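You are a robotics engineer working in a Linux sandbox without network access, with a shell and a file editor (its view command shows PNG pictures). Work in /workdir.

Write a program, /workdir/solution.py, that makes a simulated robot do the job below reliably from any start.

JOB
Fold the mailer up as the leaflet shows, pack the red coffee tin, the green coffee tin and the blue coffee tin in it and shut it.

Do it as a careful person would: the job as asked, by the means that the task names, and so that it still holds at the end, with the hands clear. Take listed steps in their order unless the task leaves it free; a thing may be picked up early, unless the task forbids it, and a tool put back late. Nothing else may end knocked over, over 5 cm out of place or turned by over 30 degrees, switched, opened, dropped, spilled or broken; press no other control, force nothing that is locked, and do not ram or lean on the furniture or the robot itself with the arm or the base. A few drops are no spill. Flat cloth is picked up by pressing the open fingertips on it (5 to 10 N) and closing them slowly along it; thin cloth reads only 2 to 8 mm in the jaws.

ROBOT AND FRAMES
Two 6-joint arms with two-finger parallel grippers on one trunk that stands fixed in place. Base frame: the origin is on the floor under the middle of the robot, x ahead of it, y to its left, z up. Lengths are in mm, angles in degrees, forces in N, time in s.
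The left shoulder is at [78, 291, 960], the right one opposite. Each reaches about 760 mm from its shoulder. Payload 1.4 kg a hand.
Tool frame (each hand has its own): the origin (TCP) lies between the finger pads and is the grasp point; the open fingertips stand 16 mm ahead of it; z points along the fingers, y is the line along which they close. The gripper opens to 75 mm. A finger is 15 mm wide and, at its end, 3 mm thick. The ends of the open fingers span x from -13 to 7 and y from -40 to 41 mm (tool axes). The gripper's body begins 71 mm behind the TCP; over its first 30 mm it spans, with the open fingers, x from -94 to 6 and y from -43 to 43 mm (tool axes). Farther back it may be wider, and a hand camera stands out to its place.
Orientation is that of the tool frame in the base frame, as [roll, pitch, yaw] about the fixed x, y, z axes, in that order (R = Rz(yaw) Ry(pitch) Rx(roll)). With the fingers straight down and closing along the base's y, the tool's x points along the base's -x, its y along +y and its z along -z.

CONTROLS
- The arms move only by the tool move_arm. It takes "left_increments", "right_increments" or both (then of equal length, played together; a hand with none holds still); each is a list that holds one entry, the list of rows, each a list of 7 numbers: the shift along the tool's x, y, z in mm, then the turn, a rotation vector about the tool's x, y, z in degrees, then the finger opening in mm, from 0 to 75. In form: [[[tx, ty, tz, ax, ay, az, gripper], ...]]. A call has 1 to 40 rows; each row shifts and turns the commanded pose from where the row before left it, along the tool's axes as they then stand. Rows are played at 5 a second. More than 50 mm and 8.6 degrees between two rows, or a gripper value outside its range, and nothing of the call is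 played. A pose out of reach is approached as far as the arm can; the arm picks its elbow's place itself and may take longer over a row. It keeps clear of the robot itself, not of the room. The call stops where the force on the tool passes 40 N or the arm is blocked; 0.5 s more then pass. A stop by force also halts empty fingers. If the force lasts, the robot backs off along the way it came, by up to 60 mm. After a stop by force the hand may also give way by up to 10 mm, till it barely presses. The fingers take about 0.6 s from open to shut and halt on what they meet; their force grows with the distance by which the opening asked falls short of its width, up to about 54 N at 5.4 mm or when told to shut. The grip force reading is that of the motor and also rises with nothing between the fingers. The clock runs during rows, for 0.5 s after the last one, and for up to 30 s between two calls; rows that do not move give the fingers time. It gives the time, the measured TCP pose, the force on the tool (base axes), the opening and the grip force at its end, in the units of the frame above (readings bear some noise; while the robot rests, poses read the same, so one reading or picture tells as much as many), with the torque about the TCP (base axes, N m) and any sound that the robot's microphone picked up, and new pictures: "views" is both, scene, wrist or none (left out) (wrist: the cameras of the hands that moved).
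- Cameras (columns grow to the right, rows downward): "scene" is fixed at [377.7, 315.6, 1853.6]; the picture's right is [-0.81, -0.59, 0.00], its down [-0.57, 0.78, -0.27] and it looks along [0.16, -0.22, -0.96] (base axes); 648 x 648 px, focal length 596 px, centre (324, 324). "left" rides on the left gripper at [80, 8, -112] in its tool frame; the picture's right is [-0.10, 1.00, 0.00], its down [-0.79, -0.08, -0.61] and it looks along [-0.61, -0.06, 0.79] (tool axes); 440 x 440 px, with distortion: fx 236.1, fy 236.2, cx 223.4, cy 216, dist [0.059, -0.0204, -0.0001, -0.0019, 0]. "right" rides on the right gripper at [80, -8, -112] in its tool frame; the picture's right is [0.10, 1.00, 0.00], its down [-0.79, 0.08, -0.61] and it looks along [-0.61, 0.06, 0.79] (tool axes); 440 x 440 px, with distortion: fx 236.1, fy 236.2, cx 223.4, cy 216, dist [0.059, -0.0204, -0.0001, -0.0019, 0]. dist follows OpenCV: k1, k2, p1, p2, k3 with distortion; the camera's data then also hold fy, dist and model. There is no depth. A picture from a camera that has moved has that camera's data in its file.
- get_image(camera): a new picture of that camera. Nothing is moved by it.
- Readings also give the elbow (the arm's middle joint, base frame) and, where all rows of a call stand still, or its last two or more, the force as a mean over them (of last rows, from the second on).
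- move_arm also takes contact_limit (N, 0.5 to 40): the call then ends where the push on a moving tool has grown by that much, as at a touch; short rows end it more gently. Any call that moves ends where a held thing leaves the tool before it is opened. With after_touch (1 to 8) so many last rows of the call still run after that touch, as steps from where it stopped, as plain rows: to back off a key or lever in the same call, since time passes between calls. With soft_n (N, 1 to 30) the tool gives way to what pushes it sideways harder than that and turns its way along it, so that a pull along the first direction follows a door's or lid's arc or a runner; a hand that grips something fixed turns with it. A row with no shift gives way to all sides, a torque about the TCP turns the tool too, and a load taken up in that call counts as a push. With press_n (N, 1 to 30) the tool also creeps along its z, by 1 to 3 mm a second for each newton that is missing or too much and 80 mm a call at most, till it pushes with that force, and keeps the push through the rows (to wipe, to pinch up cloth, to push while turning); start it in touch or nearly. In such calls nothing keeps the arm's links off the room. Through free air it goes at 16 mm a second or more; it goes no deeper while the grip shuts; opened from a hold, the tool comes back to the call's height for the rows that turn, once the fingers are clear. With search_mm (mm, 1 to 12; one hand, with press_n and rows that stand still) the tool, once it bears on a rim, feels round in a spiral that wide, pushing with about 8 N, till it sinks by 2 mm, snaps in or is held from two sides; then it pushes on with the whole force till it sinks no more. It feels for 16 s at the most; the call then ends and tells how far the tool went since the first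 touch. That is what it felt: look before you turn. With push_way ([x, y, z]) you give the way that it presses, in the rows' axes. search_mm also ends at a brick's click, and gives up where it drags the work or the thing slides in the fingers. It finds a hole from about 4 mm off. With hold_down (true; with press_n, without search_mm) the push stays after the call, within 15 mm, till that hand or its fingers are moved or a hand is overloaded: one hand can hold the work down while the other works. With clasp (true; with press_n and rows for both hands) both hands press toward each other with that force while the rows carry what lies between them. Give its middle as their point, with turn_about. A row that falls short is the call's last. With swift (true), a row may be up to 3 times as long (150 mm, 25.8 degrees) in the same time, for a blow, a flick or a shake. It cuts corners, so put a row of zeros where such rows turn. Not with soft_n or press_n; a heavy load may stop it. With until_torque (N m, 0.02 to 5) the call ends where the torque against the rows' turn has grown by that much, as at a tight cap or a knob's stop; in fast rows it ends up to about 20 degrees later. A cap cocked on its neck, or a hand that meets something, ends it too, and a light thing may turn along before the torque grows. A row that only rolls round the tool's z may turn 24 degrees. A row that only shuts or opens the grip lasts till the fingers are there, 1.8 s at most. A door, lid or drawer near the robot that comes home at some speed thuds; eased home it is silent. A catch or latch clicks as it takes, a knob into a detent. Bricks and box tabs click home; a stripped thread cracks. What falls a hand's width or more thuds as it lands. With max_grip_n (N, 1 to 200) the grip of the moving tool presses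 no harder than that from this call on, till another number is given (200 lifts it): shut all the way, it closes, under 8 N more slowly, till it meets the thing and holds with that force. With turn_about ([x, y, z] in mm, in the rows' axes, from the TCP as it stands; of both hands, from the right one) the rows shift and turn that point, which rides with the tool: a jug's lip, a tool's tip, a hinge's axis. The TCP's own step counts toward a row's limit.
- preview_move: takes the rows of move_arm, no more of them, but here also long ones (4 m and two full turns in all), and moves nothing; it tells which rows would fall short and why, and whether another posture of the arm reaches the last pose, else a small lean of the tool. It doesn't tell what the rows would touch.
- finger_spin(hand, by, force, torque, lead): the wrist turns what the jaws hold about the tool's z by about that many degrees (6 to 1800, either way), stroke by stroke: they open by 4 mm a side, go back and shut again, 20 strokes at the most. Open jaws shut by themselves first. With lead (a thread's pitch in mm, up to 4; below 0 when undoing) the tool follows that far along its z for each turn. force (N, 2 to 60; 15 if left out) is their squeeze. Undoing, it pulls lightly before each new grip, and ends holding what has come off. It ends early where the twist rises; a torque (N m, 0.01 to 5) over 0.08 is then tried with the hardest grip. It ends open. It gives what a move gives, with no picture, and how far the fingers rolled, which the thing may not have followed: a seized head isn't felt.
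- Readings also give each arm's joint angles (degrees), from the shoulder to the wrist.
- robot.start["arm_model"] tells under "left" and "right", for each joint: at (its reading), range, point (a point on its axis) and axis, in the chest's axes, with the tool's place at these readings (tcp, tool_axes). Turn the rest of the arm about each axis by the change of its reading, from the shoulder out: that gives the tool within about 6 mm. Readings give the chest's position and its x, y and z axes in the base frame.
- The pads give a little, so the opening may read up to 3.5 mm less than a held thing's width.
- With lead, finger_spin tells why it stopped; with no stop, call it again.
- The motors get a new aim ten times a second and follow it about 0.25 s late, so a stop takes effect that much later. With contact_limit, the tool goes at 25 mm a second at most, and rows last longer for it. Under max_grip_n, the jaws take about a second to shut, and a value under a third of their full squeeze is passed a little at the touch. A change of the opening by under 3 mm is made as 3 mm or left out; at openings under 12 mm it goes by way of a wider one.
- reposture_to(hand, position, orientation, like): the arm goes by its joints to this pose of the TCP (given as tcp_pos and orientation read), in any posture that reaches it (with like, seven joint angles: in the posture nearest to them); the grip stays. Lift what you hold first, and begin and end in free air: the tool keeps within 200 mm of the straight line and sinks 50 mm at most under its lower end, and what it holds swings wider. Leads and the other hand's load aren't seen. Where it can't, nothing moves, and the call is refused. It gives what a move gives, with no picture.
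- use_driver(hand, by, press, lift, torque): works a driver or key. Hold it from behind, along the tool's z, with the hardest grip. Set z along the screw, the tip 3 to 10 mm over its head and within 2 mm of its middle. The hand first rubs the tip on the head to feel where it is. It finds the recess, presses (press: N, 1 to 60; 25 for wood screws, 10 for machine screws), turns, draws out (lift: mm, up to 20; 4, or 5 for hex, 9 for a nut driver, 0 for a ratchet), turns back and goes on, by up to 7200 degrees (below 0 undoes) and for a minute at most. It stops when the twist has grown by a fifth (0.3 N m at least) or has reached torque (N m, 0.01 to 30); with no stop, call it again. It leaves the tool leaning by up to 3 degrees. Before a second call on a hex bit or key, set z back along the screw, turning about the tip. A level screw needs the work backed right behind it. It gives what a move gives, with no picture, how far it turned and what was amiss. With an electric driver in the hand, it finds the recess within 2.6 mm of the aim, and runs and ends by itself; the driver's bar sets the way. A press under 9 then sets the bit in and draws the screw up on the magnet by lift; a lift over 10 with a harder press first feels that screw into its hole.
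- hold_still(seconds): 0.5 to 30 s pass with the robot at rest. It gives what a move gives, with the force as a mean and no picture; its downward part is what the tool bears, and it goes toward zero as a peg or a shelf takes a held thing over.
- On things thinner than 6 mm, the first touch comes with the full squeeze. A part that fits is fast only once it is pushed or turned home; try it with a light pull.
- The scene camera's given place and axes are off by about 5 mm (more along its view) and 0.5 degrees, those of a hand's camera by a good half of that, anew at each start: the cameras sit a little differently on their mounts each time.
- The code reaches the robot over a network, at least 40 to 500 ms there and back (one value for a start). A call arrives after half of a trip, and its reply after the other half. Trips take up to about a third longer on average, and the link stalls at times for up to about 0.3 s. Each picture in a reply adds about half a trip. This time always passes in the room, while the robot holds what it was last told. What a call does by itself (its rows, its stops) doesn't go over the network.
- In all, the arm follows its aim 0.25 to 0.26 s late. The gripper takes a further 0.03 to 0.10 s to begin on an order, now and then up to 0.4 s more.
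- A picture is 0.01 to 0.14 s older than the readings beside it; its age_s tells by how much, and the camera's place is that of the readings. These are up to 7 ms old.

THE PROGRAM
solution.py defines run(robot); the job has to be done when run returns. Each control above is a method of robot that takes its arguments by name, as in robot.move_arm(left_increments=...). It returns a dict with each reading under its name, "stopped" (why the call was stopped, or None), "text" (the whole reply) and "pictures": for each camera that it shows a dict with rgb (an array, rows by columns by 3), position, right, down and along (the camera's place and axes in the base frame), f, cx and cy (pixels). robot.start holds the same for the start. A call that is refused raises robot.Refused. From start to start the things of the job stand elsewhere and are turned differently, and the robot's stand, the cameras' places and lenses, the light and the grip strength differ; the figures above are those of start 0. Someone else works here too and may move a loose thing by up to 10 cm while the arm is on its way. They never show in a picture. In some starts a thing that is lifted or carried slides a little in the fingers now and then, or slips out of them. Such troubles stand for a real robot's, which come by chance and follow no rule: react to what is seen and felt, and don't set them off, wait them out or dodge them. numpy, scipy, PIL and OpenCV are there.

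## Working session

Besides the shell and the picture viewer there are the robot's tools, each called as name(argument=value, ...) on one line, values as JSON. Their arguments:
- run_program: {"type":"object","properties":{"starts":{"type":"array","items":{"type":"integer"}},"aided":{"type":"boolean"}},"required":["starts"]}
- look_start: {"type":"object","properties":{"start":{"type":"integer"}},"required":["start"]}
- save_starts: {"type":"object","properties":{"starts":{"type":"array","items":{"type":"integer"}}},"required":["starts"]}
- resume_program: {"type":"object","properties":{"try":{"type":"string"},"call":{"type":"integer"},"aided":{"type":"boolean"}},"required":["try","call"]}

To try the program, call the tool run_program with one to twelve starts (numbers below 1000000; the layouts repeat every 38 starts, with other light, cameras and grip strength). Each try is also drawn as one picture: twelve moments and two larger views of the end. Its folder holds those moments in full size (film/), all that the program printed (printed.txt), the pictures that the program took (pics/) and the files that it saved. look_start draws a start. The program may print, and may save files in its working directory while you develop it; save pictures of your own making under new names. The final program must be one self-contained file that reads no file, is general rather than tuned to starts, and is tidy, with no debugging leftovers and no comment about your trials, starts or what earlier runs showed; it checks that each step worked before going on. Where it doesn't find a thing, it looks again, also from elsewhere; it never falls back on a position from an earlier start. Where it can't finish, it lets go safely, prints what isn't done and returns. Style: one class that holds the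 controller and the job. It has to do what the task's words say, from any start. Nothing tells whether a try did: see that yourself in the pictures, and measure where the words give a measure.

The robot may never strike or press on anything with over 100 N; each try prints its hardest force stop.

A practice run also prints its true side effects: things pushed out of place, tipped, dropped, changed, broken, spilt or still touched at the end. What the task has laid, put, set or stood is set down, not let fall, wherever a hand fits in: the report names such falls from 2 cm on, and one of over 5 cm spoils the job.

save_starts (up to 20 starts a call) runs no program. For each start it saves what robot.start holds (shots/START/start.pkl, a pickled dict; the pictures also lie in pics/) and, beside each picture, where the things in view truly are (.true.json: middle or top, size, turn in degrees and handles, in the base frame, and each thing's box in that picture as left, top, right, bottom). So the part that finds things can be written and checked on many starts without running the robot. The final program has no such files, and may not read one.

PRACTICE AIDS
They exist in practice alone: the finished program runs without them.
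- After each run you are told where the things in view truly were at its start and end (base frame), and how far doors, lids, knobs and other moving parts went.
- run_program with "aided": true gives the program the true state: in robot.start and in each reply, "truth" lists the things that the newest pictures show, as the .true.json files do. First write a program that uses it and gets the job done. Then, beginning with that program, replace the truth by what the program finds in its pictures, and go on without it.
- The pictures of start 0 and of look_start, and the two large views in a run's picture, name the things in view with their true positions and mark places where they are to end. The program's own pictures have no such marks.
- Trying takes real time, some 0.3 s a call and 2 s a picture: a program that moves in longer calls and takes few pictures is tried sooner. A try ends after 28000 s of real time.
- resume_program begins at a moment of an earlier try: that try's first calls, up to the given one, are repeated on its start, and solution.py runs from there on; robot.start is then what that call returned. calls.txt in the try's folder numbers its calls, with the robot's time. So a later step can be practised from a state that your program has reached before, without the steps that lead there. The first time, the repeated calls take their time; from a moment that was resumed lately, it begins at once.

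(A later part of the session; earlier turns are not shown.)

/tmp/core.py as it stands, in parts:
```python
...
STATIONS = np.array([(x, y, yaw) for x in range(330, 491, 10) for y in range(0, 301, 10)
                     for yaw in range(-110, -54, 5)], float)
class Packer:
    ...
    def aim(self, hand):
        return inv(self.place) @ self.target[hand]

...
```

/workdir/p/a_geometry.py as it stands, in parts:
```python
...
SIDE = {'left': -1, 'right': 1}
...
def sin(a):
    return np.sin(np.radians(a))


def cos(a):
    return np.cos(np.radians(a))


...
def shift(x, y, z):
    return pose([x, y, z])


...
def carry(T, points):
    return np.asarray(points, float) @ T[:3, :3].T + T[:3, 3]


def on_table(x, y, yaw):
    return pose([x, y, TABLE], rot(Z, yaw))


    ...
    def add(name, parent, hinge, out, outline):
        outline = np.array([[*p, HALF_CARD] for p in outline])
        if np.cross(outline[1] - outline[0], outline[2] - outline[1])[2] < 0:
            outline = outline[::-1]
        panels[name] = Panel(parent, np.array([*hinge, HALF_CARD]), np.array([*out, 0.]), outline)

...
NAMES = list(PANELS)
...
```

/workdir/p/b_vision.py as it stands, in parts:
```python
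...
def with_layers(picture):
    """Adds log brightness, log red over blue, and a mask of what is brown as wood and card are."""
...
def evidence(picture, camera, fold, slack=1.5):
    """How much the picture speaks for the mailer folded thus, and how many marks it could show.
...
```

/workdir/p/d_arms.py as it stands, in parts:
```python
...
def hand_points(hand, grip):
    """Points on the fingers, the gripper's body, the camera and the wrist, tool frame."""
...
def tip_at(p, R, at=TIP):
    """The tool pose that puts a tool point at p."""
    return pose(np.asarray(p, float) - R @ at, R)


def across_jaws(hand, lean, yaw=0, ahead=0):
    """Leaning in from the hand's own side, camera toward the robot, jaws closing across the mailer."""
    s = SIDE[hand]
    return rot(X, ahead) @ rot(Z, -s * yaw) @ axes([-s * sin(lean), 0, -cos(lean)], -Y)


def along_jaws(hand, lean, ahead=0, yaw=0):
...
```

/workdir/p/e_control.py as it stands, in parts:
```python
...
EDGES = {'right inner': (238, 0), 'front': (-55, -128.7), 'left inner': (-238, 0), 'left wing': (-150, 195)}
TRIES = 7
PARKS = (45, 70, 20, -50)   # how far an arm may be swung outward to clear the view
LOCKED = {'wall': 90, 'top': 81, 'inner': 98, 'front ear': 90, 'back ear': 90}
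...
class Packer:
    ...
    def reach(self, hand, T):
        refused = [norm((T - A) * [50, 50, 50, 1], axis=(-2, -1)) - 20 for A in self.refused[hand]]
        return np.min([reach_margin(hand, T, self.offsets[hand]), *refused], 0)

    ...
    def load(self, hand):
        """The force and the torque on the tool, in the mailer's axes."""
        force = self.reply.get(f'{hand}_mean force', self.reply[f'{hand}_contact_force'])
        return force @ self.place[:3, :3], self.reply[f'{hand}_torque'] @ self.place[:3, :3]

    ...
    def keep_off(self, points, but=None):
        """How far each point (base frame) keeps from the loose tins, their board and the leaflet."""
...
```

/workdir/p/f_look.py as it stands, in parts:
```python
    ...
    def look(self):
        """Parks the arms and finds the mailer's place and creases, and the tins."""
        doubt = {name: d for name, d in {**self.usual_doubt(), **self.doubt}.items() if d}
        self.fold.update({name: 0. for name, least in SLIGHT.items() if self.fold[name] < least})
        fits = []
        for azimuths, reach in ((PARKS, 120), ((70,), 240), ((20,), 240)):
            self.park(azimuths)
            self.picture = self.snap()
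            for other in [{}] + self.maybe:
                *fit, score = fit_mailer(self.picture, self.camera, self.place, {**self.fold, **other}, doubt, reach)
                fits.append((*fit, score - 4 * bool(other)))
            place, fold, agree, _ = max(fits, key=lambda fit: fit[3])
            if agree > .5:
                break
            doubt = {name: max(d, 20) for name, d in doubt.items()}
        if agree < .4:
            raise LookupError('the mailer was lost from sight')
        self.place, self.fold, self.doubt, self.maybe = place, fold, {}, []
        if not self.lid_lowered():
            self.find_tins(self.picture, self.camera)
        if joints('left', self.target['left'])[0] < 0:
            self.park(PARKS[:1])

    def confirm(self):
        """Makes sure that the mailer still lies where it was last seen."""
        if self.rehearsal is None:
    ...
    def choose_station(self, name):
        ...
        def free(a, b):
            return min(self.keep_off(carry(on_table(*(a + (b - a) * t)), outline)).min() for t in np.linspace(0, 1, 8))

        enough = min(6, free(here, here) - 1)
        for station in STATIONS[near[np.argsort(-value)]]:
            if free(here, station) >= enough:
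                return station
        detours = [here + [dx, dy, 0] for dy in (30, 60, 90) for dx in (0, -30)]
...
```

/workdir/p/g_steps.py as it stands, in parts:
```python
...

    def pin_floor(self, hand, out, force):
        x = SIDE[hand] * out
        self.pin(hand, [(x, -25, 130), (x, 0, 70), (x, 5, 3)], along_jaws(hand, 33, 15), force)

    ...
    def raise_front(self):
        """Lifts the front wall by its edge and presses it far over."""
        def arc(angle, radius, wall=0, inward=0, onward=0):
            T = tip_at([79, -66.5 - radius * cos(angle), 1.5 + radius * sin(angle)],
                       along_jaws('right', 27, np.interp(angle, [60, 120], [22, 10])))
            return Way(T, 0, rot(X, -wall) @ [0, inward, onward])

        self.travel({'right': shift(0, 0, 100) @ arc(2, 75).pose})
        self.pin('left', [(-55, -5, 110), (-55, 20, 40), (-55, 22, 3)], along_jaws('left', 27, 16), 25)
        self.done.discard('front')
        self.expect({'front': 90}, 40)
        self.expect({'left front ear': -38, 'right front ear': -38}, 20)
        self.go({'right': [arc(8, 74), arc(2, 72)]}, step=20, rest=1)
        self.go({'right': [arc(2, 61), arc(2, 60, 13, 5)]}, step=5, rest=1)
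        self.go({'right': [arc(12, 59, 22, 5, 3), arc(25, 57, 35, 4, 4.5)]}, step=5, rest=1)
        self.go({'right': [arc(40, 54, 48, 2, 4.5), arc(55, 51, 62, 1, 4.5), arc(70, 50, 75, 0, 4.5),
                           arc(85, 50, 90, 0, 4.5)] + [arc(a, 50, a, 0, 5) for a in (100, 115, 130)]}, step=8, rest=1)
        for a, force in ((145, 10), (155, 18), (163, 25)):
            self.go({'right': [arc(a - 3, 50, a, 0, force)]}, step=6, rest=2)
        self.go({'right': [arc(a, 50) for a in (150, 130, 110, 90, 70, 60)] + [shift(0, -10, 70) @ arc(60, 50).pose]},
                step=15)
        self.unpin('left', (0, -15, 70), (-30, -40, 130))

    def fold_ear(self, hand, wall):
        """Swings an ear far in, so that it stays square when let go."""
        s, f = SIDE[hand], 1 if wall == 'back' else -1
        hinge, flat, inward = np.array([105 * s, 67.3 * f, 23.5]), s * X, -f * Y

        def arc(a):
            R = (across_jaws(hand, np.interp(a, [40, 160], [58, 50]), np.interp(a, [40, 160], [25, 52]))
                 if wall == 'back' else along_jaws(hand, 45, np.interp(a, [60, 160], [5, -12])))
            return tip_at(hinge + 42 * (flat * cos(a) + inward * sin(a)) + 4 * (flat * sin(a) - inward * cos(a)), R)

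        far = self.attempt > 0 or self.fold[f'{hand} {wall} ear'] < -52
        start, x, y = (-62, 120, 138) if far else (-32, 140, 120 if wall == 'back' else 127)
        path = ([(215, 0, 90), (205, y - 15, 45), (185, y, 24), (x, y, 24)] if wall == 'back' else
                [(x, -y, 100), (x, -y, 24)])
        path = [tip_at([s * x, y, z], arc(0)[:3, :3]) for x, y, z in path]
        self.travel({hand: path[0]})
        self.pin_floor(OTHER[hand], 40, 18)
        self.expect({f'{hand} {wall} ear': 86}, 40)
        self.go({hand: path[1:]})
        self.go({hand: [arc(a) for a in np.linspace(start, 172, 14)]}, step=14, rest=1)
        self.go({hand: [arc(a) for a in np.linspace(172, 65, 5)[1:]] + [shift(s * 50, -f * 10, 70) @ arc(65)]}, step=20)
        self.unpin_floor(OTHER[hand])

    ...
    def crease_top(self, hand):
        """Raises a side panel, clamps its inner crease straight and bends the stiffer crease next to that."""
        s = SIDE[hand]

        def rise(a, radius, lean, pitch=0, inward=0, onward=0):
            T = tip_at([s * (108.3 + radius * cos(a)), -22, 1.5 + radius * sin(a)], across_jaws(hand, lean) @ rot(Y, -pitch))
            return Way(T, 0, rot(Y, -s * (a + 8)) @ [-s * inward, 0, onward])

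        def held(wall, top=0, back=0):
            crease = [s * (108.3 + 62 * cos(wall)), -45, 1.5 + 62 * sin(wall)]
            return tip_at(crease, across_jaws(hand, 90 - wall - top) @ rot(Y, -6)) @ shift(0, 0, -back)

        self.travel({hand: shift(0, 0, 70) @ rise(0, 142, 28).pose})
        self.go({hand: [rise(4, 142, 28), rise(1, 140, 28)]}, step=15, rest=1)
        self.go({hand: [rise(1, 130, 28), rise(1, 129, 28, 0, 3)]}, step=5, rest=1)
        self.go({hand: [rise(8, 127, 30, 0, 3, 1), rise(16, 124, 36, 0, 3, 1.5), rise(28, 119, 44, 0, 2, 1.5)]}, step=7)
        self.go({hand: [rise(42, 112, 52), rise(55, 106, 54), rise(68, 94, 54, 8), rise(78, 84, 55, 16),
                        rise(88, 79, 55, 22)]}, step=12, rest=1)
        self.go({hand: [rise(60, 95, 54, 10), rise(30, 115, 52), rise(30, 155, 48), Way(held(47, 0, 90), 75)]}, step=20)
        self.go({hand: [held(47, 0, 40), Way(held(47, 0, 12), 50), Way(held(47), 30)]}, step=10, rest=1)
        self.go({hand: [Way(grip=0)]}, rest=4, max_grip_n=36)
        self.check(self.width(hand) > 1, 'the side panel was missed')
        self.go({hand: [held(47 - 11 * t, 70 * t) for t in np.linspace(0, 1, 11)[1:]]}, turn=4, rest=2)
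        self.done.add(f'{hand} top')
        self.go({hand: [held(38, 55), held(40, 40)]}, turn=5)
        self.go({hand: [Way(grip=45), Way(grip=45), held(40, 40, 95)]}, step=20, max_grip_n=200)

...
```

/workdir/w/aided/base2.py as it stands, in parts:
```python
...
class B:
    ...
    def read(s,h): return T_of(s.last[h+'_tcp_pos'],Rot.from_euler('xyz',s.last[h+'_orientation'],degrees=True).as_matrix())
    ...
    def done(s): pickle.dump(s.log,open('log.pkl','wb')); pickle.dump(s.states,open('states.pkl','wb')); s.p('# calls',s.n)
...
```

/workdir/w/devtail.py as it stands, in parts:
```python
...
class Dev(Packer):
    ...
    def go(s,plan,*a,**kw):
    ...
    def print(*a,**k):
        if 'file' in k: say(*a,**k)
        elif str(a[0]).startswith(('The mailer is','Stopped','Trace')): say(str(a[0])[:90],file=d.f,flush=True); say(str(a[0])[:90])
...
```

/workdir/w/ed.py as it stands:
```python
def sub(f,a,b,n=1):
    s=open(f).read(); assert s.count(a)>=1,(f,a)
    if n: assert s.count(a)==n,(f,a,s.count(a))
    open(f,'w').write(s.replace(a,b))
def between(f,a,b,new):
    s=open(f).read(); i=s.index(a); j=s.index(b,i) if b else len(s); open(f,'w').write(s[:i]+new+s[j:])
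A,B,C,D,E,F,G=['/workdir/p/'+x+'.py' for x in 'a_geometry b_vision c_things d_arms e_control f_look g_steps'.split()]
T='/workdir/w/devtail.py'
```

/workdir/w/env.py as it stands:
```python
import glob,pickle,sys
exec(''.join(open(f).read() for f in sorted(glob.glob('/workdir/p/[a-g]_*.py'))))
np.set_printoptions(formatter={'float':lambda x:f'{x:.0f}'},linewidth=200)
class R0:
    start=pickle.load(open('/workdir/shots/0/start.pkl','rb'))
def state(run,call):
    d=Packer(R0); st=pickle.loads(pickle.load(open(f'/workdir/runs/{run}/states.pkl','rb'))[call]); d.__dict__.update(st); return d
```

```bash
cd /workdir; grep -h -A2 "raise_front:12" runs/059_*/log.txt runs/05[0-4]*/log.txt | grep -E "raise_front:1[23]" | cut -c1-90 | awk '{$1="";print}' | paste - - | head -40 | cut -c1-170; echo; grep -h -E "crease_top:(1[2-4]) " runs/059_*/log.txt | cut -c1-80 | awk '{$1="";print}' | paste - - - | cut -c1-220 | head -20
```

```text
 raise_front:12 r [80 -138 2.9] e [1.2 0.4 -1.1] F [-0.4 0.8 1.2] w0 | @-0,-0,-0	 raise_front:13 r [81 -124 3.8] e [2.1 2.0 0.2] F [1.9 -5.3 1.3] w0 | @-0,1,-0
 raise_front:12 r [80 -140 5.8] e [1.1 -2.0 1.8] F [0.9 -0.9 1.1] w0 | @0,-1,-0	 raise_front:13 r [79 -128 4.7] e [0.1 -1.8 1.1] F [2.3 -8.2 1.7] w0 | @0,-1,-0
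 raise_front:12 r [79 -138 4.5] e [0.2 0.1 0.4] F [-0.4 0.3 0.3] w0 | @0,-1,0	 raise_front:13 r [82 -127 2.9] e [2.8 -0.5 -0.7] F [0.6 -5.4 3.0] w0 | @0,-1,0
 raise_front:12 r [80 -138 4.9] e [1.3 0.2 0.9] F [1.6 -0.4 1.7] w0 | @0,1,0	 raise_front:13 r [82 -129 3.3] e [3.0 -2.4 -0.3] F [0.5 -5.3 3.5] w0 | @0,1,0 FW=12
 raise_front:12 r [78 -139 6.2] e [-0.6 -0.8 2.2] F [3.5 -4.1 11] w0 | @-1,0,-1	 raise_front:13 r [79 -139 5.6] e [0.0 0.0 0.0] F [0.9 -4.3 7.7] w0 | @1,1,-1
 raise_front:12 r [79 -139 5.9] e [0.2 -0.8 1.9] F [4.6 -5.6 15] w0 | @-0,0,-0	 raise_front:13 r [80 -139 5.8] e [0.0 0.0 0.0] F [1.5 -4.0 6.8] w0 | @1,1,-0
 raise_front:12 r [79 -138 6.5] e [0.0 0.1 2.5] F [4.3 -4.8 8.7] w0 | @-0,0,-0	 raise_front:13 r [80 -139 5.9] e [0.0 0.0 0.0] F [0.9 -2.4 6.1] w0 | @0,1,-0
 raise_front:12 r [80 -138 6.0] e [1.2 -0.0 2.0] F [5.1 -5.8 13] w0 | @-0,0,-0	 raise_front:13 r [81 -138 5.7] e [0.0 0.0 0.0] F [-0.2 -2.9 6.9] w0 | @-0,2,-0
 raise_front:12 r [79 -139 6.1] e [0.2 -0.5 2.1] F [5.6 -6.3 14] w0 | @-1,0,0	 raise_front:13 r [80 -138 5.8] e [0.0 0.0 0.0] F [0.0 -2.7 6.1] w0 | @1,2,0
 raise_front:12 r [79 -139 5.8] e [0.4 -0.7 1.8] F [7.1 -7.2 16] w0 | @-0,-0,0	 raise_front:13 r [80 -139 5.8] e [0.0 0.0 0.0] F [1.5 -3.8 7.3] w0 | @0,2,-1
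 raise_front:12 r [79 -140 6.2] e [0.2 -1.2 2.2] F [5.0 -6.4 11] w0 | @-1,0,-1	 raise_front:13 r [83 -140 3.6] e [3.9 -13 0.0] F [11 -20 30] w0 | @-1,0,-1
 raise_front:12 r [80 -138 5.0] e [1.3 0.2 1.0] F [0.5 -0.1 0.5] w0 | @0,1,0	 raise_front:13 r [80 -127 3.5] e [1.4 -0.8 -0.1] F [1.5 -5.2 2.2] w0 | @0,1,0
 raise_front:12 r [80 -140 5.2] e [1.3 -1.1 1.2] F [-0.0 -0.5 0.9] w0 | @1,1,0	 raise_front:13 r [83 -127 4.1] e [3.6 -0.3 0.5] F [3.0 -9.0 9.4] w0 | @-0,1,0
 raise_front:12 r [79 -138 4.9] e [0.1 0.3 0.9] F [-0.2 -1.0 0.6] w0 | @0,0,0	 raise_front:13 r [80 -127 3.5] e [1.4 -0.1 -0.1] F [1.2 -7.5 3.4] w0 | @0,0,0 FW=19
 raise_front:12 r [78 -140 27] e [0.0 0.0 0.0] F [-0.5 -0.6 1.0] w0 | @-0,-0,-0	 raise_front:12 r [78 -138 26] e [0.0 0.0 0.0] F [-0.4 0.2 2.4] w0 | @-1,0,-0
 raise_front:12 r [78 -140 28] e [0.0 0.0 0.0] F [-0.3 0.1 1.2] w0 | @-1,1,-0	 raise_front:12 r [79 -139 27] e [0.0 0.0 0.0] F [-0.6 0.4 0.2] w0 | @-1,1,-0
 raise_front:12 r [80 -140 28] e [0.0 0.0 0.0] F [-0.1 0.0 1.6] w0 | @-1,1,-0	 raise_front:12 r [79 -140 27] e [0.0 0.0 0.0] F [-0.3 -1.4 2.1] w0 | @-1,1,-0
 raise_front:12 r [79 -140 27] e [0.0 0.0 0.0] F [1.9 -0.5 1.8] w0 | @-1,1,-0	 raise_front:12 r [79 -138 4.7] e [0.5 0.5 0.7] F [-1.2 -0.6 0.1] w0 | @-0,-0,0
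 raise_front:13 r [81 -126 3.8] e [1.7 0.6 0.2] F [0.2 -6.5 1.2] w0 | @-0,1,0	 raise_front:12 r [75 -129 3.0] e [0.4 -2.9 -0.6] F [0.9 -7.8 1.4] w0 | @0,-0,0 FW=15
 raise_front:13 r [76 -118 25] e [1.1 0.2 -0.3] F [2.1 -7.9 -0.0] w0 | @0,-0,0 FW=38	 raise_front:12 r [76 -127 4.1] e [1.2 -0.4 0.5] F [2.1 -5.0 3.6] w0 | @-0,1,0
 raise_front:13 r [77 -117 25] e [2.0 1.1 -1.1] F [1.9 -8.1 -0.2] w0 | @-0,1,0 FW=34	 raise_front:12 r [74 -137 6.0] e [-1.4 1.6 1.9] F [0.8 -0.2 1.2] w0 | @2,2,-1
 raise_front:13 r [75 -127 5.0] e [0.2 -0.2 1.4] F [-0.2 -5.9 1.6] w0 | @2,2,-1	 raise_front:12 r [76 -138 6.9] e [1.3 0.2 2.9] F [0.9 -1.0 0.4] w0 | @2,1,0
 raise_front:13 r [71 -105 18] e [-3.7 21 14] F [-0.3 -1.7 0.4] w0 | @2,1,0	 raise_front:12 r [75 -137 6.1] e [-0.3 1.3 2.0] F [0.3 -0.7 0.9] w0 | @1,0,0
 raise_front:13 r [72 -102 19] e [-2.8 25 15] F [-0.6 1.6 -0.4] w0 | @1,0,0	 raise_front:12 r [76 -136 5.4] e [1.3 2.6 1.4] F [0.6 -1.2 0.0] w0 | @1,0,-1
 raise_front:13 r [73 -106 15] e [-1.8 21 11] F [-0.1 -1.2 -0.5] w0 | @1,0,-1	 raise_front:12 r [76 -136 5.8] e [0.5 2.8 1.8] F [1.1 -0.0 1.0] w0 | @1,0,0
 raise_front:13 r [73 -103 16] e [-2.3 23 12] F [1.0 -1.2 0.1] w0 | @1,0,0	 raise_front:12 r [75 -136 5.5] e [-0.1 2.7 1.5] F [1.7 -2.0 1.1] w0 | @0,1,-0
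 raise_front:13 r [72 -106 15] e [-3.0 21 11] F [1.0 -1.0 0.1] w0 | @0,1,-0	 raise_front:12 r [76 -136 7.3] e [0.6 2.7 3.3] F [-0.8 -0.6 0.9] w0 | @1,1,-0
 raise_front:13 r [72 -102 17] e [-2.7 24 14] F [1.6 -2.9 0.3] w0 | @1,1,-0	 raise_front:12 r [75 -141 4.1] e [-0.2 -2.1 0.1] F [0.7 -1.5 2.1] w0 | @2,3,-1
 raise_front:13 r [76 -125 4.7] e [0.7 1.2 1.1] F [2.2 -5.8 4.1] w0 | @2,4,0	 raise_front:12 r [74 -139 3.4] e [-0.6 -0.9 -0.6] F [1.6 -3.2 6.6] w0 | @3,3,-1
 raise_front:13 r [71 -107 15] e [-4.1 19 11] F [0.2 -1.6 0.6] w0 | @3,3,-1	 raise_front:12 r [76 -141 5.8] e [0.6 -2.8 1.8] F [0.5 -0.9 1.4] w0 | @-0,2,-0
 raise_front:13 r [76 -127 4.1] e [1.1 -0.8 0.5] F [-0.4 -6.1 3.6] w0 | @-0,2,-0	 raise_front:12 r [75 -137 3.7] e [0.4 1.0 -0.3] F [3.1 -4.4 7.4] w0 | @0,1,-0
 raise_front:13 r [72 -112 13] e [-2.7 14 9.2] F [-0.3 0.6 1.8] w0 | @0,1,-0	 raise_front:12 r [78 -141 3.5] e [2.8 -2.8 -0.5] F [1.7 -3.3 5.0] w0 | @0,0,-0
 raise_front:13 r [81 -143 1.3] e [5.6 -16 -2.2] F [6.0 -15 20] w0 | @0,0,-0	 raise_front:12 r [76 -139 5.2] e [0.6 -0.7 1.2] F [0.8 -0.1 0.7] w0 | @-0,1,-0
 raise_front:13 r [72 -103 16] e [-2.8 23 13] F [1.3 -1.4 0.3] w0 | @-0,1,-0	 raise_front:12 r [76 -141 5.7] e [0.7 -2.6 1.7] F [1.0 -0.6 0.8] w0 | @-0,1,-0
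 raise_front:13 r [76 -104 16] e [1.3 23 12] F [0.4 0.3 -0.4] w0 | @-0,1,-0	 raise_front:12 r [78 -141 4.9] e [3.0 -2.9 0.8] F [-0.8 0.2 1.5] w0 | @-0,0,0
 raise_front:13 r [77 -102 16] e [1.7 24 12] F [0.2 1.5 -0.5] w0 | @-0,0,0	 raise_front:12 r [77 -140 3.9] e [1.7 -1.5 -0.1] F [3.3 -4.9 8.6] w0 | @-1,1,0
 raise_front:13 r [80 -141 1.7] e [5.0 -14 -1.9] F [4.9 -17 24] w0 | @-1,1,0	 raise_front:12 r [76 -139 4.8] e [0.6 -0.9 0.8] F [0.5 -0.1 0.4] w0 | @1,-1,0
 raise_front:13 r [77 -127 3.7] e [2.4 -0.3 0.1] F [1.6 -5.3 0.8] w0 | @-0,0,0	 raise_front:12 r [75 -138 6.0] e [-0.2 0.0 2.0] F [-1.5 -0.2 0.8] w0 | @-0,1,0
 raise_front:13 r [77 -127 4.1] e [1.6 -0.2 0.5] F [-1.5 -2.7 0.5] w0 | @-0,1,0	 raise_front:12 r [76 -138 4.0] e [1.3 0.4 0.0] F [2.0 -1.3 2.8] w0 | @0,1,-0
 raise_front:13 r [79 -138 2.6] e [4.1 -12 -1.0] F [5.0 -15 21] w0 | @0,1,-0	 raise_front:12 r [75 -139 4.3] e [-0.4 -0.3 0.3] F [-0.1 -0.3 0.6] w0 | @1,0,-1

 crease_top:13 r [248 -20 4.9] e [-0.4 1.6 1.0] F [-0.0 0.6 1.0] w0 | @1,1,	 crease_top:14 r [237 -23 3.9] e [-0.3 -1.1 0.2] F [3.1 -1.3 -0.2] w0 | @1,	 crease_top:13 l [-248 -22 5.3] e [-0.1 0.0 1.3] F [-0.9 0.2 0.9] w0
 crease_top:14 l [-236 -23 5.6] e [1.5 -1.5 1.9] F [-3.4 -3.2 1.0] w0 | @1,	 crease_top:13 r [247 -23 5.0] e [-0.9 -0.7 1.0] F [1.0 -0.1 1.0] w0 | @1,-	 crease_top:14 r [245 -23 0.7] e [7.8 -1.4 -3.1] F [7.2 -2.6 2.9] w0
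 crease_top:13 l [-248 -21 4.6] e [-0.2 1.2 0.7] F [-0.1 -0.2 1.4] w0 | @1,	 crease_top:14 l [-236 -24 3.9] e [1.3 -1.7 0.1] F [-4.5 0.1 1.1] w0 | @1,-	 crease_top:13 r [247 -22 4.5] e [-0.9 -0.1 0.6] F [-0.1 -0.0 -0.0] 
 crease_top:14 r [240 -23 2.2] e [2.5 -0.6 -1.5] F [3.9 1.0 1.7] w0 | @1,1,	 crease_top:13 l [-248 -23 6.4] e [0.2 -0.9 2.4] F [-0.0 -0.6 0.5] w0 | @1,	 crease_top:14 l [-237 -23 3.7] e [0.4 -0.9 -0.0] F [-2.8 -0.8 0.1] 
 crease_top:13 r [249 -23 3.1] e [0.3 -0.8 -0.8] F [-0.0 -1.7 0.5] w0 | @1,	 crease_top:14 r [237 -22 4.5] e [0.2 0.4 0.7] F [3.3 -2.2 1.4] w0 | @1,1,-	 crease_top:13 l [-249 -24 4.9] e [-0.9 -1.5 1.0] F [-0.2 -1.6 0.6] 
 crease_top:14 l [-237 -24 4.5] e [0.1 -1.8 0.7] F [-5.2 0.5 0.8] w0 | @1,2	 crease_top:13 r [249 -22 4.8] e [1.2 -0.1 0.8] F [0.0 0.1 0.9] w0 | @-0,-0	 crease_top:14 r [244 -24 1.6] e [6.4 -1.6 -2.2] F [5.3 -0.5 1.0] w0
 crease_top:13 l [-249 -22 3.7] e [-0.4 -0.1 -0.3] F [1.1 -0.9 0.3] w0 | @-	 crease_top:14 l [-242 -22 2.5] e [-4.8 0.0 -1.3] F [-6.6 0.1 1.2] w0 | @-0	 crease_top:13 r [248 -23 5.4] e [0.0 -0.9 1.5] F [0.2 -1.1 1.3] w0 
 crease_top:14 r [234 -21 5.3] e [-2.8 1.5 1.5] F [1.1 0.9 -0.8] w0 | @0,0,	 crease_top:13 l [-248 -22 6.0] e [0.3 -0.3 2.1] F [0.4 -0.1 0.5] w0 | @-1,	 crease_top:14 l [-241 -22 2.8] e [-4.1 -0.3 -1.0] F [-6.5 -1.8 1.3]
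 crease_top:13 r [249 -22 5.1] e [0.3 0.4 1.1] F [1.5 0.1 0.8] w0 | @-0,0,-	 crease_top:14 r [238 -22 4.5] e [0.2 -0.2 0.7] F [3.8 1.1 1.4] w0 | @-0,0,	 crease_top:13 l [-250 -22 4.8] e [-1.5 0.1 0.9] F [0.5 -2.8 1.2] w0
 crease_top:14 l [-239 -21 4.4] e [-1.8 0.7 0.6] F [-4.1 1.8 2.2] w0 | @2,1	 crease_top:13 r [248 -22 5.3] e [0.2 -0.1 1.4] F [0.4 0.2 1.2] w0 | @0,-0,	 crease_top:14 r [239 -23 3.7] e [1.8 -0.9 -0.1] F [5.2 -0.4 0.7] w0
 crease_top:13 l [-248 -20 3.8] e [0.3 1.7 -0.1] F [-0.4 0.4 1.1] w0 | @0,-	 crease_top:14 l [-239 -22 2.8] e [-1.2 -0.2 -1.0] F [-4.5 1.1 1.9] w0 | @0	
```

```bash
cd /workdir; grep -n -E "^(==|#)" runs/059_start40/log.txt | sed -n 12,40p | cut -c1-170; cat w/lk.py
```

```text
62:== lift the left wing edge
71:# 114 look t=316 [365 227 -76] moved [1.1 -1.4 -0.2] agree 0.78/218 | @1,-1,-0  cpu 1
72:== raise the back wall
83:# 132 look t=380 [368 226 -78] moved [1.9 2.7 -1.8] agree 0.79/252 | @1,0,-1 L=1 WRONG LBE:5/0 cpu 6
84:== crease the back wall
94:# 149 look t=440 [369 226 -78] moved [-0.3 0.6 0.1] agree 0.69/186 | @1,-0,-1 BW=94 L=2  cpu 4
95:== raise the front wall
112:# 162 look t=481 [392 248 -76] moved [1.9 1.2 -1.0] agree 0.63/187 | @1,0,-0 BW=90  cpu 3
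124:# 181 look t=543 [395 249 -74] moved [0.1 3.6 2.5] agree 0.72/191 | @0,-0,-1 WRONG RBE:-31/-36 cpu 5
125:== fold the right back ear
131:# 191 look t=580 [391 21 -98] moved [-11 -0.6 1.6] agree 0.67/165 | @2,0,0 WRONG RBE:-38/-61 cpu 4
138:# 205 look t=625 [392 20 -98] moved [0.2 0.7 -0.0] agree 0.66/157 | @1,1,0 WRONG RBE:123/-61 cpu 4
139:== fold the right front ear
146:# 219 look t=670 [392 20 -98] moved [0.6 0.5 0.0] agree 0.64/161 | @1,0,0 WRONG RBE:125/-61 cpu 4
147:== fold the left back ear
154:# 233 look t=715 [393 20 -98] moved [-0.8 0.5 0.2] agree 0.66/166 | @1,1,0 WRONG RBE:125/-61 cpu 5
155:== fold the left front ear
162:# 247 look t=761 [393 19 -99] moved [0.9 0.6 -0.6] agree 0.63/167 | @1,1,-0 WRONG RFE:80/87 RBE:124/-61 cpu 5
163:== square the back wall
168:# 259 look t=806 [394 19 -99] moved [-0.0 0.5 -0.0] agree 0.57/141 | @1,1,-0 WRONG RBE:125/-61 cpu 4
169:== square the front wall
174:# 271 look t=846 [395 19 -99] moved [0.2 1.1 -0.0] agree 0.60/143 | @1,-0,-0 WRONG RBE:127/-61 cpu 4
175:== lock the right side
204:# 309 look t=958 [396 17 -100] moved [1.8 1.2 -0.6] agree 0.54/81 | @1,-0,-1 WRONG RBE:90/-71 cpu 2
205:== lock the left side
232:# 345 look t=1067 [396 19 -100] moved [-1.5 0.3 0.0] agree 0.57/89 | @3,-1,-1 WRONG RBE:90/-71 LWG:-12/-3 L:6/-0 cpu 1
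233:== pack the red tin
241:# 354 look t=1097 [396 19 -99] moved [-0.0 -0.1 0.3] agree 0.58/88 | @3,-0,-1 WRONG RBE:90/-71 RWG:-10/-1 L:6/-0 cpu 1
242:#   tins {'blue': array([600, -248, 787]), 'red': array([537, -92, 787]), 'green': array([585, -154, 787])} {} [(array([89, 160, 28]), 0), (array([145, 215, 28]), 0),
"""lk.py run call : overlay of the state at a look on that look's own picture"""
exec(open('/workdir/w/ov.py').read().split("if __name__")[0])
run=sys.argv[1]; out=[]
looks=pickle.load(open(f'/workdir/runs/{run}/looks.pkl','rb'))
for call in map(int,sys.argv[2:]):
    d=state(run,call); n,p,*_=[l for l in looks if l[0]<=call][-1]
    out.append(overlay(with_layers(p),d,2 if len(sys.argv)>3 else 3))
Image.fromarray(np.vstack(out)).save('/workdir/w/m.png')
```

```bash
cd /workdir; sed -n 125,138p runs/059_start40/log.txt | cut -c1-200; python3 w/lk.py 059_start40 205; cat > w/ear.py <<'EOF'
exec(open('/workdir/w/env.py').read())
for run in sys.argv[1:]:
    looks=pickle.load(open(f'/workdir/runs/{run}/looks.pkl','rb')); S=pickle.load(open(f'/workdir/runs/{run}/states.pkl','rb'))
    for c in sorted(S):
        st=pickle.loads(S[c])
        if not (st['name'].startswith('fold the') and st['name'].endswith('ear')): continue
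        ear=st['name'][9:]; n,p,*_=[l for l in looks if l[0]<=c][-1]; p=with_layers(p)
        view=inv(st['place'])@st['camera']
        A=np.arange(-75,141,3.)
        e=np.array([evidence(p,view,{**st['fold'],ear:a},2)[0] for a in A]); e-=np.median(e)
        def best(lo,hi): m=(A>=lo)&(A<=hi); return f'{A[m][e[m].argmax()]:4.0f}:{e[m].max():4.1f}'
        print(run[-2:],c,f"{ear:16s} true {st['true'][ear]:4.0f} seen {st['fold'][ear]:4.0f}",best(-75,-15),best(-12,57),best(60,102),best(105,140))
EOF
python3 w/ear.py 059_start{38,40,43,46,50,52,54,60}
```

```text
== fold the right back ear
  station [390 10 -100]
 184 slide:14 l [46 -67 46] e [0.8 -0.3 0.7] F [0.8 0.8 0.1] w30  | @0,-0,-1
 185 slide:15 l [45 -66 45] e [0.4 0.3 0.3] F [0.2 -0.1 -0.1] w3  | @0,-0,0 FW=89
 186 slide:16 l [233 -149 48] e [-5.3 3.0 3.2] F [-5.0 -0.1 6.5] w3  | @219,-69,-25 BW=85 L=-0 RBE=-61
 187 slide:18 l [239 -150 104] e [-0.1 1.9 -1.3] F [-0.6 1.3 -1.2] w30  | @220,-69,-25
# 191 look t=580 [391 21 -98] moved [-11 -0.6 1.6] agree 0.67/165 | @2,0,0 WRONG RBE:-38/-61 cpu 4
  confirm @2,0,0
 195 pin:5 l [-38 5.4 14] e [2.1 0.4 -0.2] F [0.7 0.0 1.5] w0  | @2,0,0
 196 pin:6 l [-38 3.1 4.1] e [1.5 -1.9 1.1] F [-1.3 -1.7 24] w0  | @2,0,0
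 197 fold_ear:18 r [140 121 26] e [0.1 0.8 1.8] F [0.3 -1.3 0.3] w0  | @2,0,0 RBE=-63
 198 fold_ear:19 r [63 57 25] e [-0.8 -0.2 1.3] F [0.7 -1.3 1.9] w0  | @2,0,0 RBE=-61
 199 fold_ear:20 r [178 21 93] e [1.5 0.1 -0.3] F [-0.8 2.5 -1.8] w0  | @2,0,0
# 205 look t=625 [392 20 -98] moved [0.2 0.7 -0.0] agree 0.66/157 | @1,1,0 WRONG RBE:123/-61 cpu 4
38 219 right back ear   true  -35 seen  -36  -27: 6.5  -12: 2.7   93: 1.4  105:-0.4
38 233 right back ear   true   88 seen   77  -75: 2.5   57: 0.5   78: 2.2  105: 0.4
38 247 right front ear  true   85 seen   82  -15: 0.2   57: 0.8   81: 3.1  105: 3.1
38 261 left back ear    true   88 seen   89  -54: 3.2   -9:-0.8   84: 8.2  105: 4.4
38 271 left front ear   true  -39 seen  -42  -42: 5.4    0: 0.9   99: 0.2  138: 0.8
38 285 left front ear   true   84 seen   84  -60: 1.6   57:-0.0   78: 7.2  105: 2.5
40 191 right back ear   true  -61 seen  -38  -60: 4.0  -12: 1.6  102:-0.5  114: 0.8
40 205 right back ear   true  -61 seen  123  -60: 3.8  -12: 1.2  102: 0.0  105: 0.7
40 219 right front ear  true   87 seen   87  -30: 0.5  -12: 0.0   84: 6.8  105: 2.2
40 233 left back ear    true   87 seen   83  -18: 1.5   -6: 2.2   78: 4.4  105: 2.5
40 247 left front ear   true   76 seen   76  -45: 0.5   57: 0.5   75: 7.6  105: 1.6
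43 195 right back ear   true   88 seen   82  -69: 2.1   -6: 0.3   78: 2.9  105: 1.4
43 209 right front ear  true   85 seen   82  -21: 1.2  -12: 0.6   81: 6.4  111: 3.5
43 223 left back ear    true   86 seen   87  -54: 3.1   57:-0.4   84: 8.7  105: 3.2
43 237 left front ear   true   85 seen   87  -15: 0.5   57: 1.9   87: 8.1  105: 3.3
46 196 right back ear   true  -36 seen  -37  -24: 5.1  -12: 2.6   81: 1.6  105: 0.3
46 210 right back ear   true   90 seen   85  -60: 3.4   -9: 0.4   81: 4.9  108: 2.3
46 224 right front ear  true   86 seen   86  -15: 0.6   57: 0.4   81: 6.9  105: 2.9
46 238 left back ear    true   87 seen   88  -57: 2.1  -12:-0.8   84: 6.1  105: 2.5
46 252 left front ear   true   84 seen   84  -15: 1.8  -12: 1.8   87: 6.0  105: 1.6
50 198 right back ear   true   88 seen   89  -75: 1.9   48: 3.1   90:10.7  105: 5.1
50 212 right front ear  true   84 seen   84  -15: 0.9   42: 1.6   90:10.3  108: 6.1
50 226 left back ear    true   88 seen   87  -33: 0.7   -9: 1.2   84:14.1  105: 0.5
50 240 left front ear   true   84 seen   84  -18:-0.4   45: 2.2   81:12.8  105: 0.9
52 184 right back ear   true   86 seen   88  -33: 2.5   57: 1.4   81: 9.5  108: 1.6
52 198 right front ear  true   83 seen   84  -15: 1.3   54: 4.0   78:12.4  105: 2.4
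52 212 left back ear    true   85 seen   86  -42: 2.7   57: 1.7   93: 8.4  105: 2.6
52 226 left front ear   true   83 seen   84  -15: 0.8   57: 2.6   93: 7.3  105: 3.2
54 217 right back ear   true   88 seen   89  -75: 2.8   57: 2.3   90:11.5  105: 3.8
54 231 right front ear  true   82 seen   83  -15: 1.7  -12: 2.0   84: 7.0  105: 2.2
54 245 left back ear    true   84 seen   83  -15: 2.2   -6: 2.4   81:14.3  114:-0.7
54 259 left front ear   true   85 seen   85  -21:-2.0   57: 4.3   84:11.7  105: 3.6
60 228 right back ear   true   88 seen   90  -39: 2.4   57: 1.1   84: 8.4  105: 1.6
60 242 right front ear  true   84 seen   86  -15: 1.5   57: 3.6   81:12.5  105: 2.4
60 256 left back ear    true   84 seen   84  -36: 2.7    3: 1.6   90: 2.6  105:-0.1
60 270 left front ear   true   84 seen   91  -21: 0.7   57: 1.4   93: 7.1  105: 3.6
```

View /workdir/w/m.png

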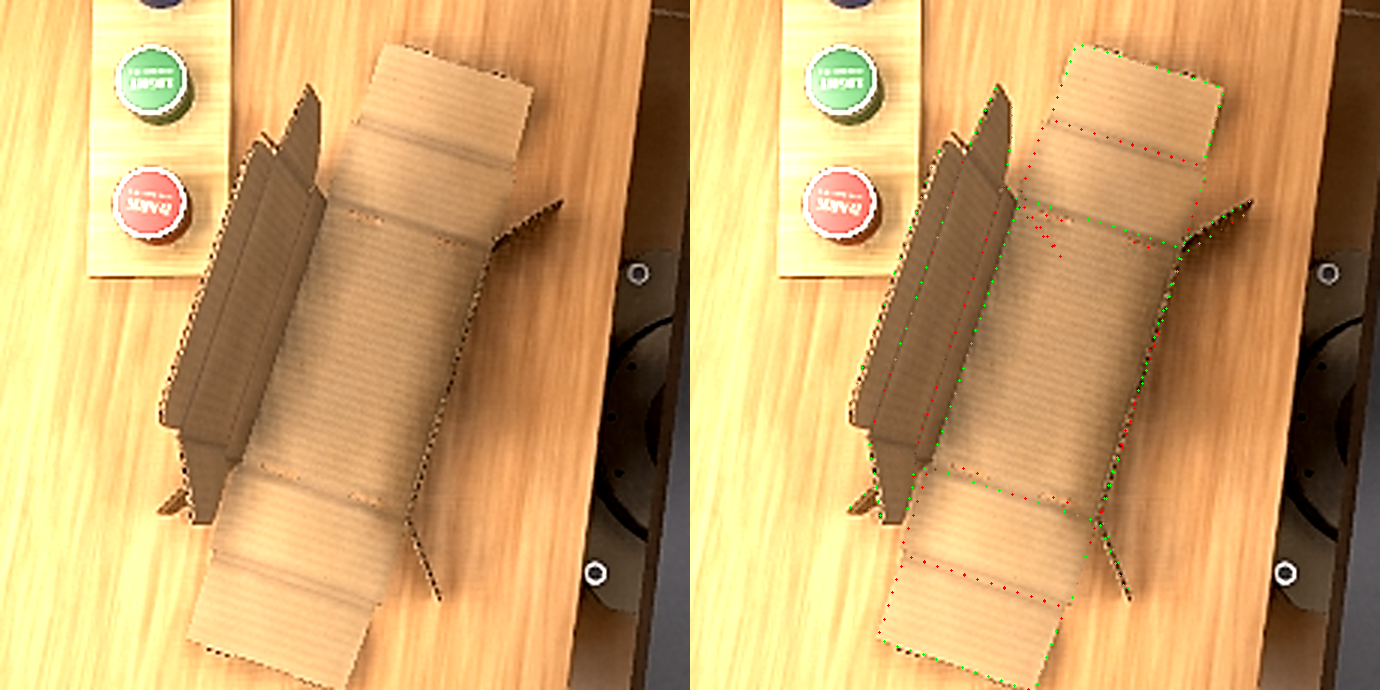

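```bash
cd /workdir; grep -h "fold_ear:19" runs/059_*/log.txt | awk '{$1="";$2="";print}' | cut -c1-110 | sort | paste - - | cut -c1-230
```

```text
  l [-62 55 21] e [1.7 -2.1 -2.7] F [-0.0 -1.7 1.3] w0 | @-1,1,0 BW=78 LBE=170	  l [-63 53 22] e [0.6 -4.7 -1.8] F [0.6 -1.8 0.7] w0 | @-0,0,-0 BW=78 LBE=164
  l [-63 54 23] e [0.9 -3.0 -0.9] F [-0.7 -1.3 1.1] w0 | @1,1,0 BW=79 LBE=168	  l [-63 54 24] e [0.8 -3.2 0.1] F [0.1 -1.7 1.4] w0 | @0,0,0 BW=77 LBE=169
  l [-63 55 24] e [1.3 -2.7 0.3] F [-0.3 -1.1 0.2] w0 | @-0,1,0 BW=75 LBE=164	  l [-64 55 24] e [-0.3 -2.8 0.4] F [-1.0 -1.6 1.7] w0 | @1,0,-0 BW=76 LBE=165
  l [-65 -54 21] e [-1.3 3.9 -3.0] F [-1.5 1.4 -0.6] w0 | @-1,1,0 LFE=164	  l [-65 54 22] e [-0.7 -3.5 -1.4] F [-0.4 -1.8 0.5] w0 | @1,0,0 LBE=167
  l [-65 56 24] e [-1.2 -1.7 0.3] F [-0.2 -1.6 2.2] w0 | @-1,1,0 BW=75 LBE=166	  l [-66 -38 27] e [-2.5 19 3.3] F [-3.3 0.1 3.3] w0 | @2,1,-1 LFE=148 RBE=-63
  l [-66 -53 21] e [-2.2 4.4 -2.1] F [0.0 2.2 -1.1] w0 | @1,1,0 FW=80 LFE=163	  l [-66 -53 22] e [-1.8 4.6 -1.6] F [-1.2 1.8 -1.1] w0 | @1,1,0 LFE=162
  l [-66 -53 22] e [-2.3 4.1 -1.8] F [-1.6 2.2 -1.5] w0 | @-0,1,-0 FW=80 LFE=163	  l [-66 -54 21] e [-1.6 3.1 -2.2] F [-0.9 2.0 -0.4] w0 | @-0,1,0 LFE=165
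  l [-66 -54 22] e [-1.6 3.2 -1.4] F [-1.4 2.6 -1.2] w0 | @0,0,-0 FW=81 LFE=164	  l [-66 -54 22] e [-1.6 3.9 -1.4] F [0.3 1.9 -1.1] w0 | @0,0,0 FW=82 LFE=163
  r [62 55 24] e [-1.6 -3.0 0.0] F [0.8 -3.3 1.1] w0 | @-0,0,0 BW=82 RBE=171	  r [63 54 22] e [-1.0 -3.1 -1.5] F [0.5 -3.2 1.6] w0 | @1,1,0 BW=82 RBE=172
  r [63 57 25] e [-0.8 -0.2 1.3] F [0.7 -1.3 1.9] w0 | @2,0,0 RBE=-61	  r [64 54 22] e [-0.2 -3.3 -1.1] F [2.1 -2.7 1.1] w0 | @-0,0,0 BW=81 RBE=171
  r [64 54 22] e [0.4 -3.8 -1.1] F [1.5 -2.0 1.1] w0 | @1,1,0 BW=81 RBE=169	  r [64 54 23] e [0.5 -4.0 -0.2] F [0.7 -2.8 1.2] w0 | @0,1,-0 BW=82 RBE=170
  r [64 56 22] e [0.5 -1.6 -1.1] F [1.0 -1.4 0.8] w0 | @0,1,-0 BW=81 RBE=169	  r [65 -54 21] e [1.4 3.5 -2.0] F [-0.6 3.0 -1.5] w0 | @-1,0,1 FW=82 RFE=163
  r [65 -54 21] e [1.4 3.8 -2.7] F [-0.7 3.4 -0.3] w0 | @0,0,0 FW=83 RFE=163	  r [65 -55 22] e [0.8 2.9 -1.2] F [-1.2 3.5 -0.2] w0 | @1,1,0 FW=82 RFE=165
  r [65 -55 22] e [0.9 2.9 -1.4] F [-1.2 3.6 0.1] w0 | @1,1,0 FW=82 RFE=163	  r [65 -55 23] e [1.3 2.3 -1.0] F [-0.1 1.9 -0.7] w0 | @1,1,0 FW=82 RFE=167
  r [65 53 23] e [0.7 -4.0 -0.6] F [1.0 -2.7 1.3] w0 | @0,1,0 BW=81 RBE=169	  r [66 -53 21] e [1.7 4.0 -2.2] F [0.1 2.1 -1.0] w0 | @0,1,-0 FW=82 RFE=163
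  r [66 -55 21] e [1.8 2.9 -2.2] F [-0.8 4.0 -0.8] w0 | @0,1,-0 FW=82 RFE=164	  r [67 -53 21] e [2.9 4.3 -2.1] F [-0.9 2.6 -0.5] w0 | @1,1,0 FW=82 RFE=160
```

```bash
cd /workdir; python3 - <<'EOF'
exec(open('w/ed.py').read())
sub(F,'''            return min(self.keep_off(carry(on_table(*(a + (b - a) * t)), outline)).min() for t in np.linspace(0, 1, 8))

        enough = min(6, free(here, here) - 1)
        for station in STATIONS[near[np.argsort(-value)]]:
            if free(here, station) >= enough:
''','''            places = np.linspace(a, b, 1 + int(norm((b - a) * [1, 1, 4]) / 8))
            return self.keep_off(np.array([carry(on_table(*p), outline) for p in places])).min()

        for station in STATIONS[near[np.argsort(-value)]]:
            if free(here, station) >= min(12, free(here, here) - 1, free(station, station) - 1):
''')
sub(F,'''        self.place, self.fold, self.doubt, self.maybe = place, fold, {}, []
''','''        self.place, self.fold, self.doubt, self.maybe = place, fold, {}, []
        for ear in EARS:
            if fold[ear] > 62 and ear not in self.done:   # one that doesn't show plainly is folded once more
                self.done.add(ear)
                seen, unseen = (evidence(self.picture, inv(place) @ self.camera, {**fold, ear: a}, 2)[0]
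                                for a in (fold[ear], 25))
                fold[ear] = fold[ear] if seen > unseen + 3 else -60
''')
sub(E,'''TRIES = 7
''','''EARS = [name for name in NAMES if name.endswith('ear')]
TRIES = 7
''')
sub(G,'''        far = self.attempt > 0 or self.fold[f'{hand} {wall} ear'] < -52
        start, x, y = (-62, 120, 138) if far else (-32, 140, 120 if wall == 'back' else 127)
''','''        behind = self.place @ tip_at([s * 120, f * 138, 24], arc(0)[:3, :3])
        room = min(self.reach(hand, behind), self.keep_off(carry(behind, hand_points(hand, 0))).min())
        far = self.rehearsal is None and (room > 8 or self.attempt > 0 or self.fold[f'{hand} {wall} ear'] < -52)
        start, x, y = (-62, 120, 138) if far else (-32, 140, 120 if wall == 'back' else 127)
''')
sub(G,'''    def pin_floor(self, hand, out, force):''','''    def clear_table(self, hand):
        """Raises a fingertip that is felt to touch the table, and gives by how much."""
        T, by = self.aim(hand), 0
        while self.rehearsal is None and self.load(hand)[0][2] > 3.5 and by < 7:
            by += 2.5
            self.go({hand: [shift(0, 0, by) @ T]}, rest=1)
        return by

    def pin_floor(self, hand, out, force):''')
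sub(G,'''        def arc(angle, radius, wall=0, inward=0, onward=0):
            T = tip_at([79, -66.5 - radius * cos(angle), 1.5 + radius * sin(angle)],''','''        higher = (1, 3, 0)[self.attempt % 3]

        def arc(angle, radius, wall=0, inward=0, onward=0):
            T = tip_at([79, -66.5 - radius * cos(angle), 1.5 + radius * sin(angle) + higher * (angle < 20)],''')
sub(G,'''        self.go({'right': [arc(8, 74), arc(2, 72)]}, step=20, rest=1)
''','''        self.go({'right': [arc(8, 74), arc(2, 72)]}, step=20, rest=1)
        higher += self.clear_table('right')
''')
sub(G,'''        s = SIDE[hand]

        def rise(a, radius, lean, pitch=0, inward=0, onward=0):
            T = tip_at([s * (108.3 + radius * cos(a)), -22, 1.5 + radius * sin(a)], across_jaws''','''        s, higher = SIDE[hand], (0, 2, -1)[self.attempt % 3]

        def rise(a, radius, lean, pitch=0, inward=0, onward=0):
            T = tip_at([s * (108.3 + radius * cos(a)), -22, 1.5 + radius * sin(a) + higher * (a < 10)],
                       across_jaws''')
sub(G,'''        self.go({hand: [rise(4, 142, 28), rise(1, 140, 28)]}, step=15, rest=1)
''','''        self.go({hand: [rise(4, 142, 28), rise(1, 140, 28)]}, step=15, rest=1)
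        higher += self.clear_table(hand)
''')
EOF
sed -n '/pack the green/,$p' runs/059_start52/log.txt | cut -c1-250 | head -30; cat runs/059_start52/printed.txt | tail -5; ls runs/059_start52/pics | grep png | tail -14 | tr '\n' ' '; ls runs/059_start52
```

```text
== pack the green tin
  plan right lean 15 [426 139 36] [59 -14 28] room 24 9
  tin offset [6.2 1.3 0.0] seen [432 140 47] [array([-54, -14, 21]), array([429, 141, 28]), array([468, 228, 28])]
 352 pack:7 r [432 141 23] e [-0.2 -0.3 1.7] F [-0.0 0.1 0.9] w75  | @-1,1,-1
 353 pack:8 r [432 141 22] e [-0.4 -0.0 0.5] F [-0.1 -1.2 0.0] w54  | @-1,1,-1
  !! check: stopped in row 7 (right hand): the held thing left the tool; the commanded pose is now the measured one
 354 pack:13 r [432 141 100] e [0.0 0.0 0.0] F [-0.1 -2.1 -1.1] w44  | @-1,1,-1
  !! ['stopped in row 7 (right hand): the held thing left the tool; the commanded pose is now the measured one']
 355 let_go:13 l [-389 -104 299] e [-0.6 0.8 -1.6] F [0.3 0.1 -1.7] w34  | @-1,1,-1
 356 let_go:13 r [432 138 195] e [-0.1 -0.7 -0.5] F [0.9 3.8 1.9] w0  | @-1,1,-1
# 360 look t=977 [378 95 -83] moved [-0.0 -0.1 -0.2] agree 0.72/177 | @-1,1,-0 WRONG LFE:90/84 cpu 1
#   tins {'blue': array([658, -338, 787])} {'red': array([-55, -14])} [(array([-54, -14, 21]), 0), (array([433, 103, 37]), 89), (array([467, 230, 28]), 0)]
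== pack the green tin
 373 let_go:13 l [-388 -107 301] e [-1.1 -0.4 0.2] F [-1.1 2.5 2.0] w75  | @-1,1,-0
 374 let_go:13 r [541 -216 300] e [0.1 -0.8 -0.6] F [1.4 0.9 1.5] w75  | @-1,1,-0
Stopped: the green tin was not found. Not done: pack the green tin, pack the blue tin, fol
# end 374 pack the green tin
Stopped: the green tin was not found. Not done: pack the green tin, pack the blue tin, fol
352_scene.png 353_scene.png 354_scene.png 360_scene.png 361_right.png 374_scene.png 375_right.png 384_scene.png 385_right.png 386_right.png 387_right.png 391_left.png 392_left.png 393_left.png calls.txt
film
film.png
log.txt
looks.pkl
pics
printed.txt
shots.pkl
solution.py
states.pkl
```

```bash
cd /workdir; python3 - <<'EOF'
from PIL import Image
p='runs/059_start52/pics/'
a=Image.open(p+'384_scene.png').crop((100,0,400,300)).resize((880,880),Image.BICUBIC)
im=Image.new('RGB',(1320,880)); im.paste(a,(0,0))
im.paste(Image.open(p+'386_right.png'),(880,0)); im.paste(Image.open(p+'375_right.png'),(880,440)); im.save('w/m.png')
EOF
```

```text
(no output)
```

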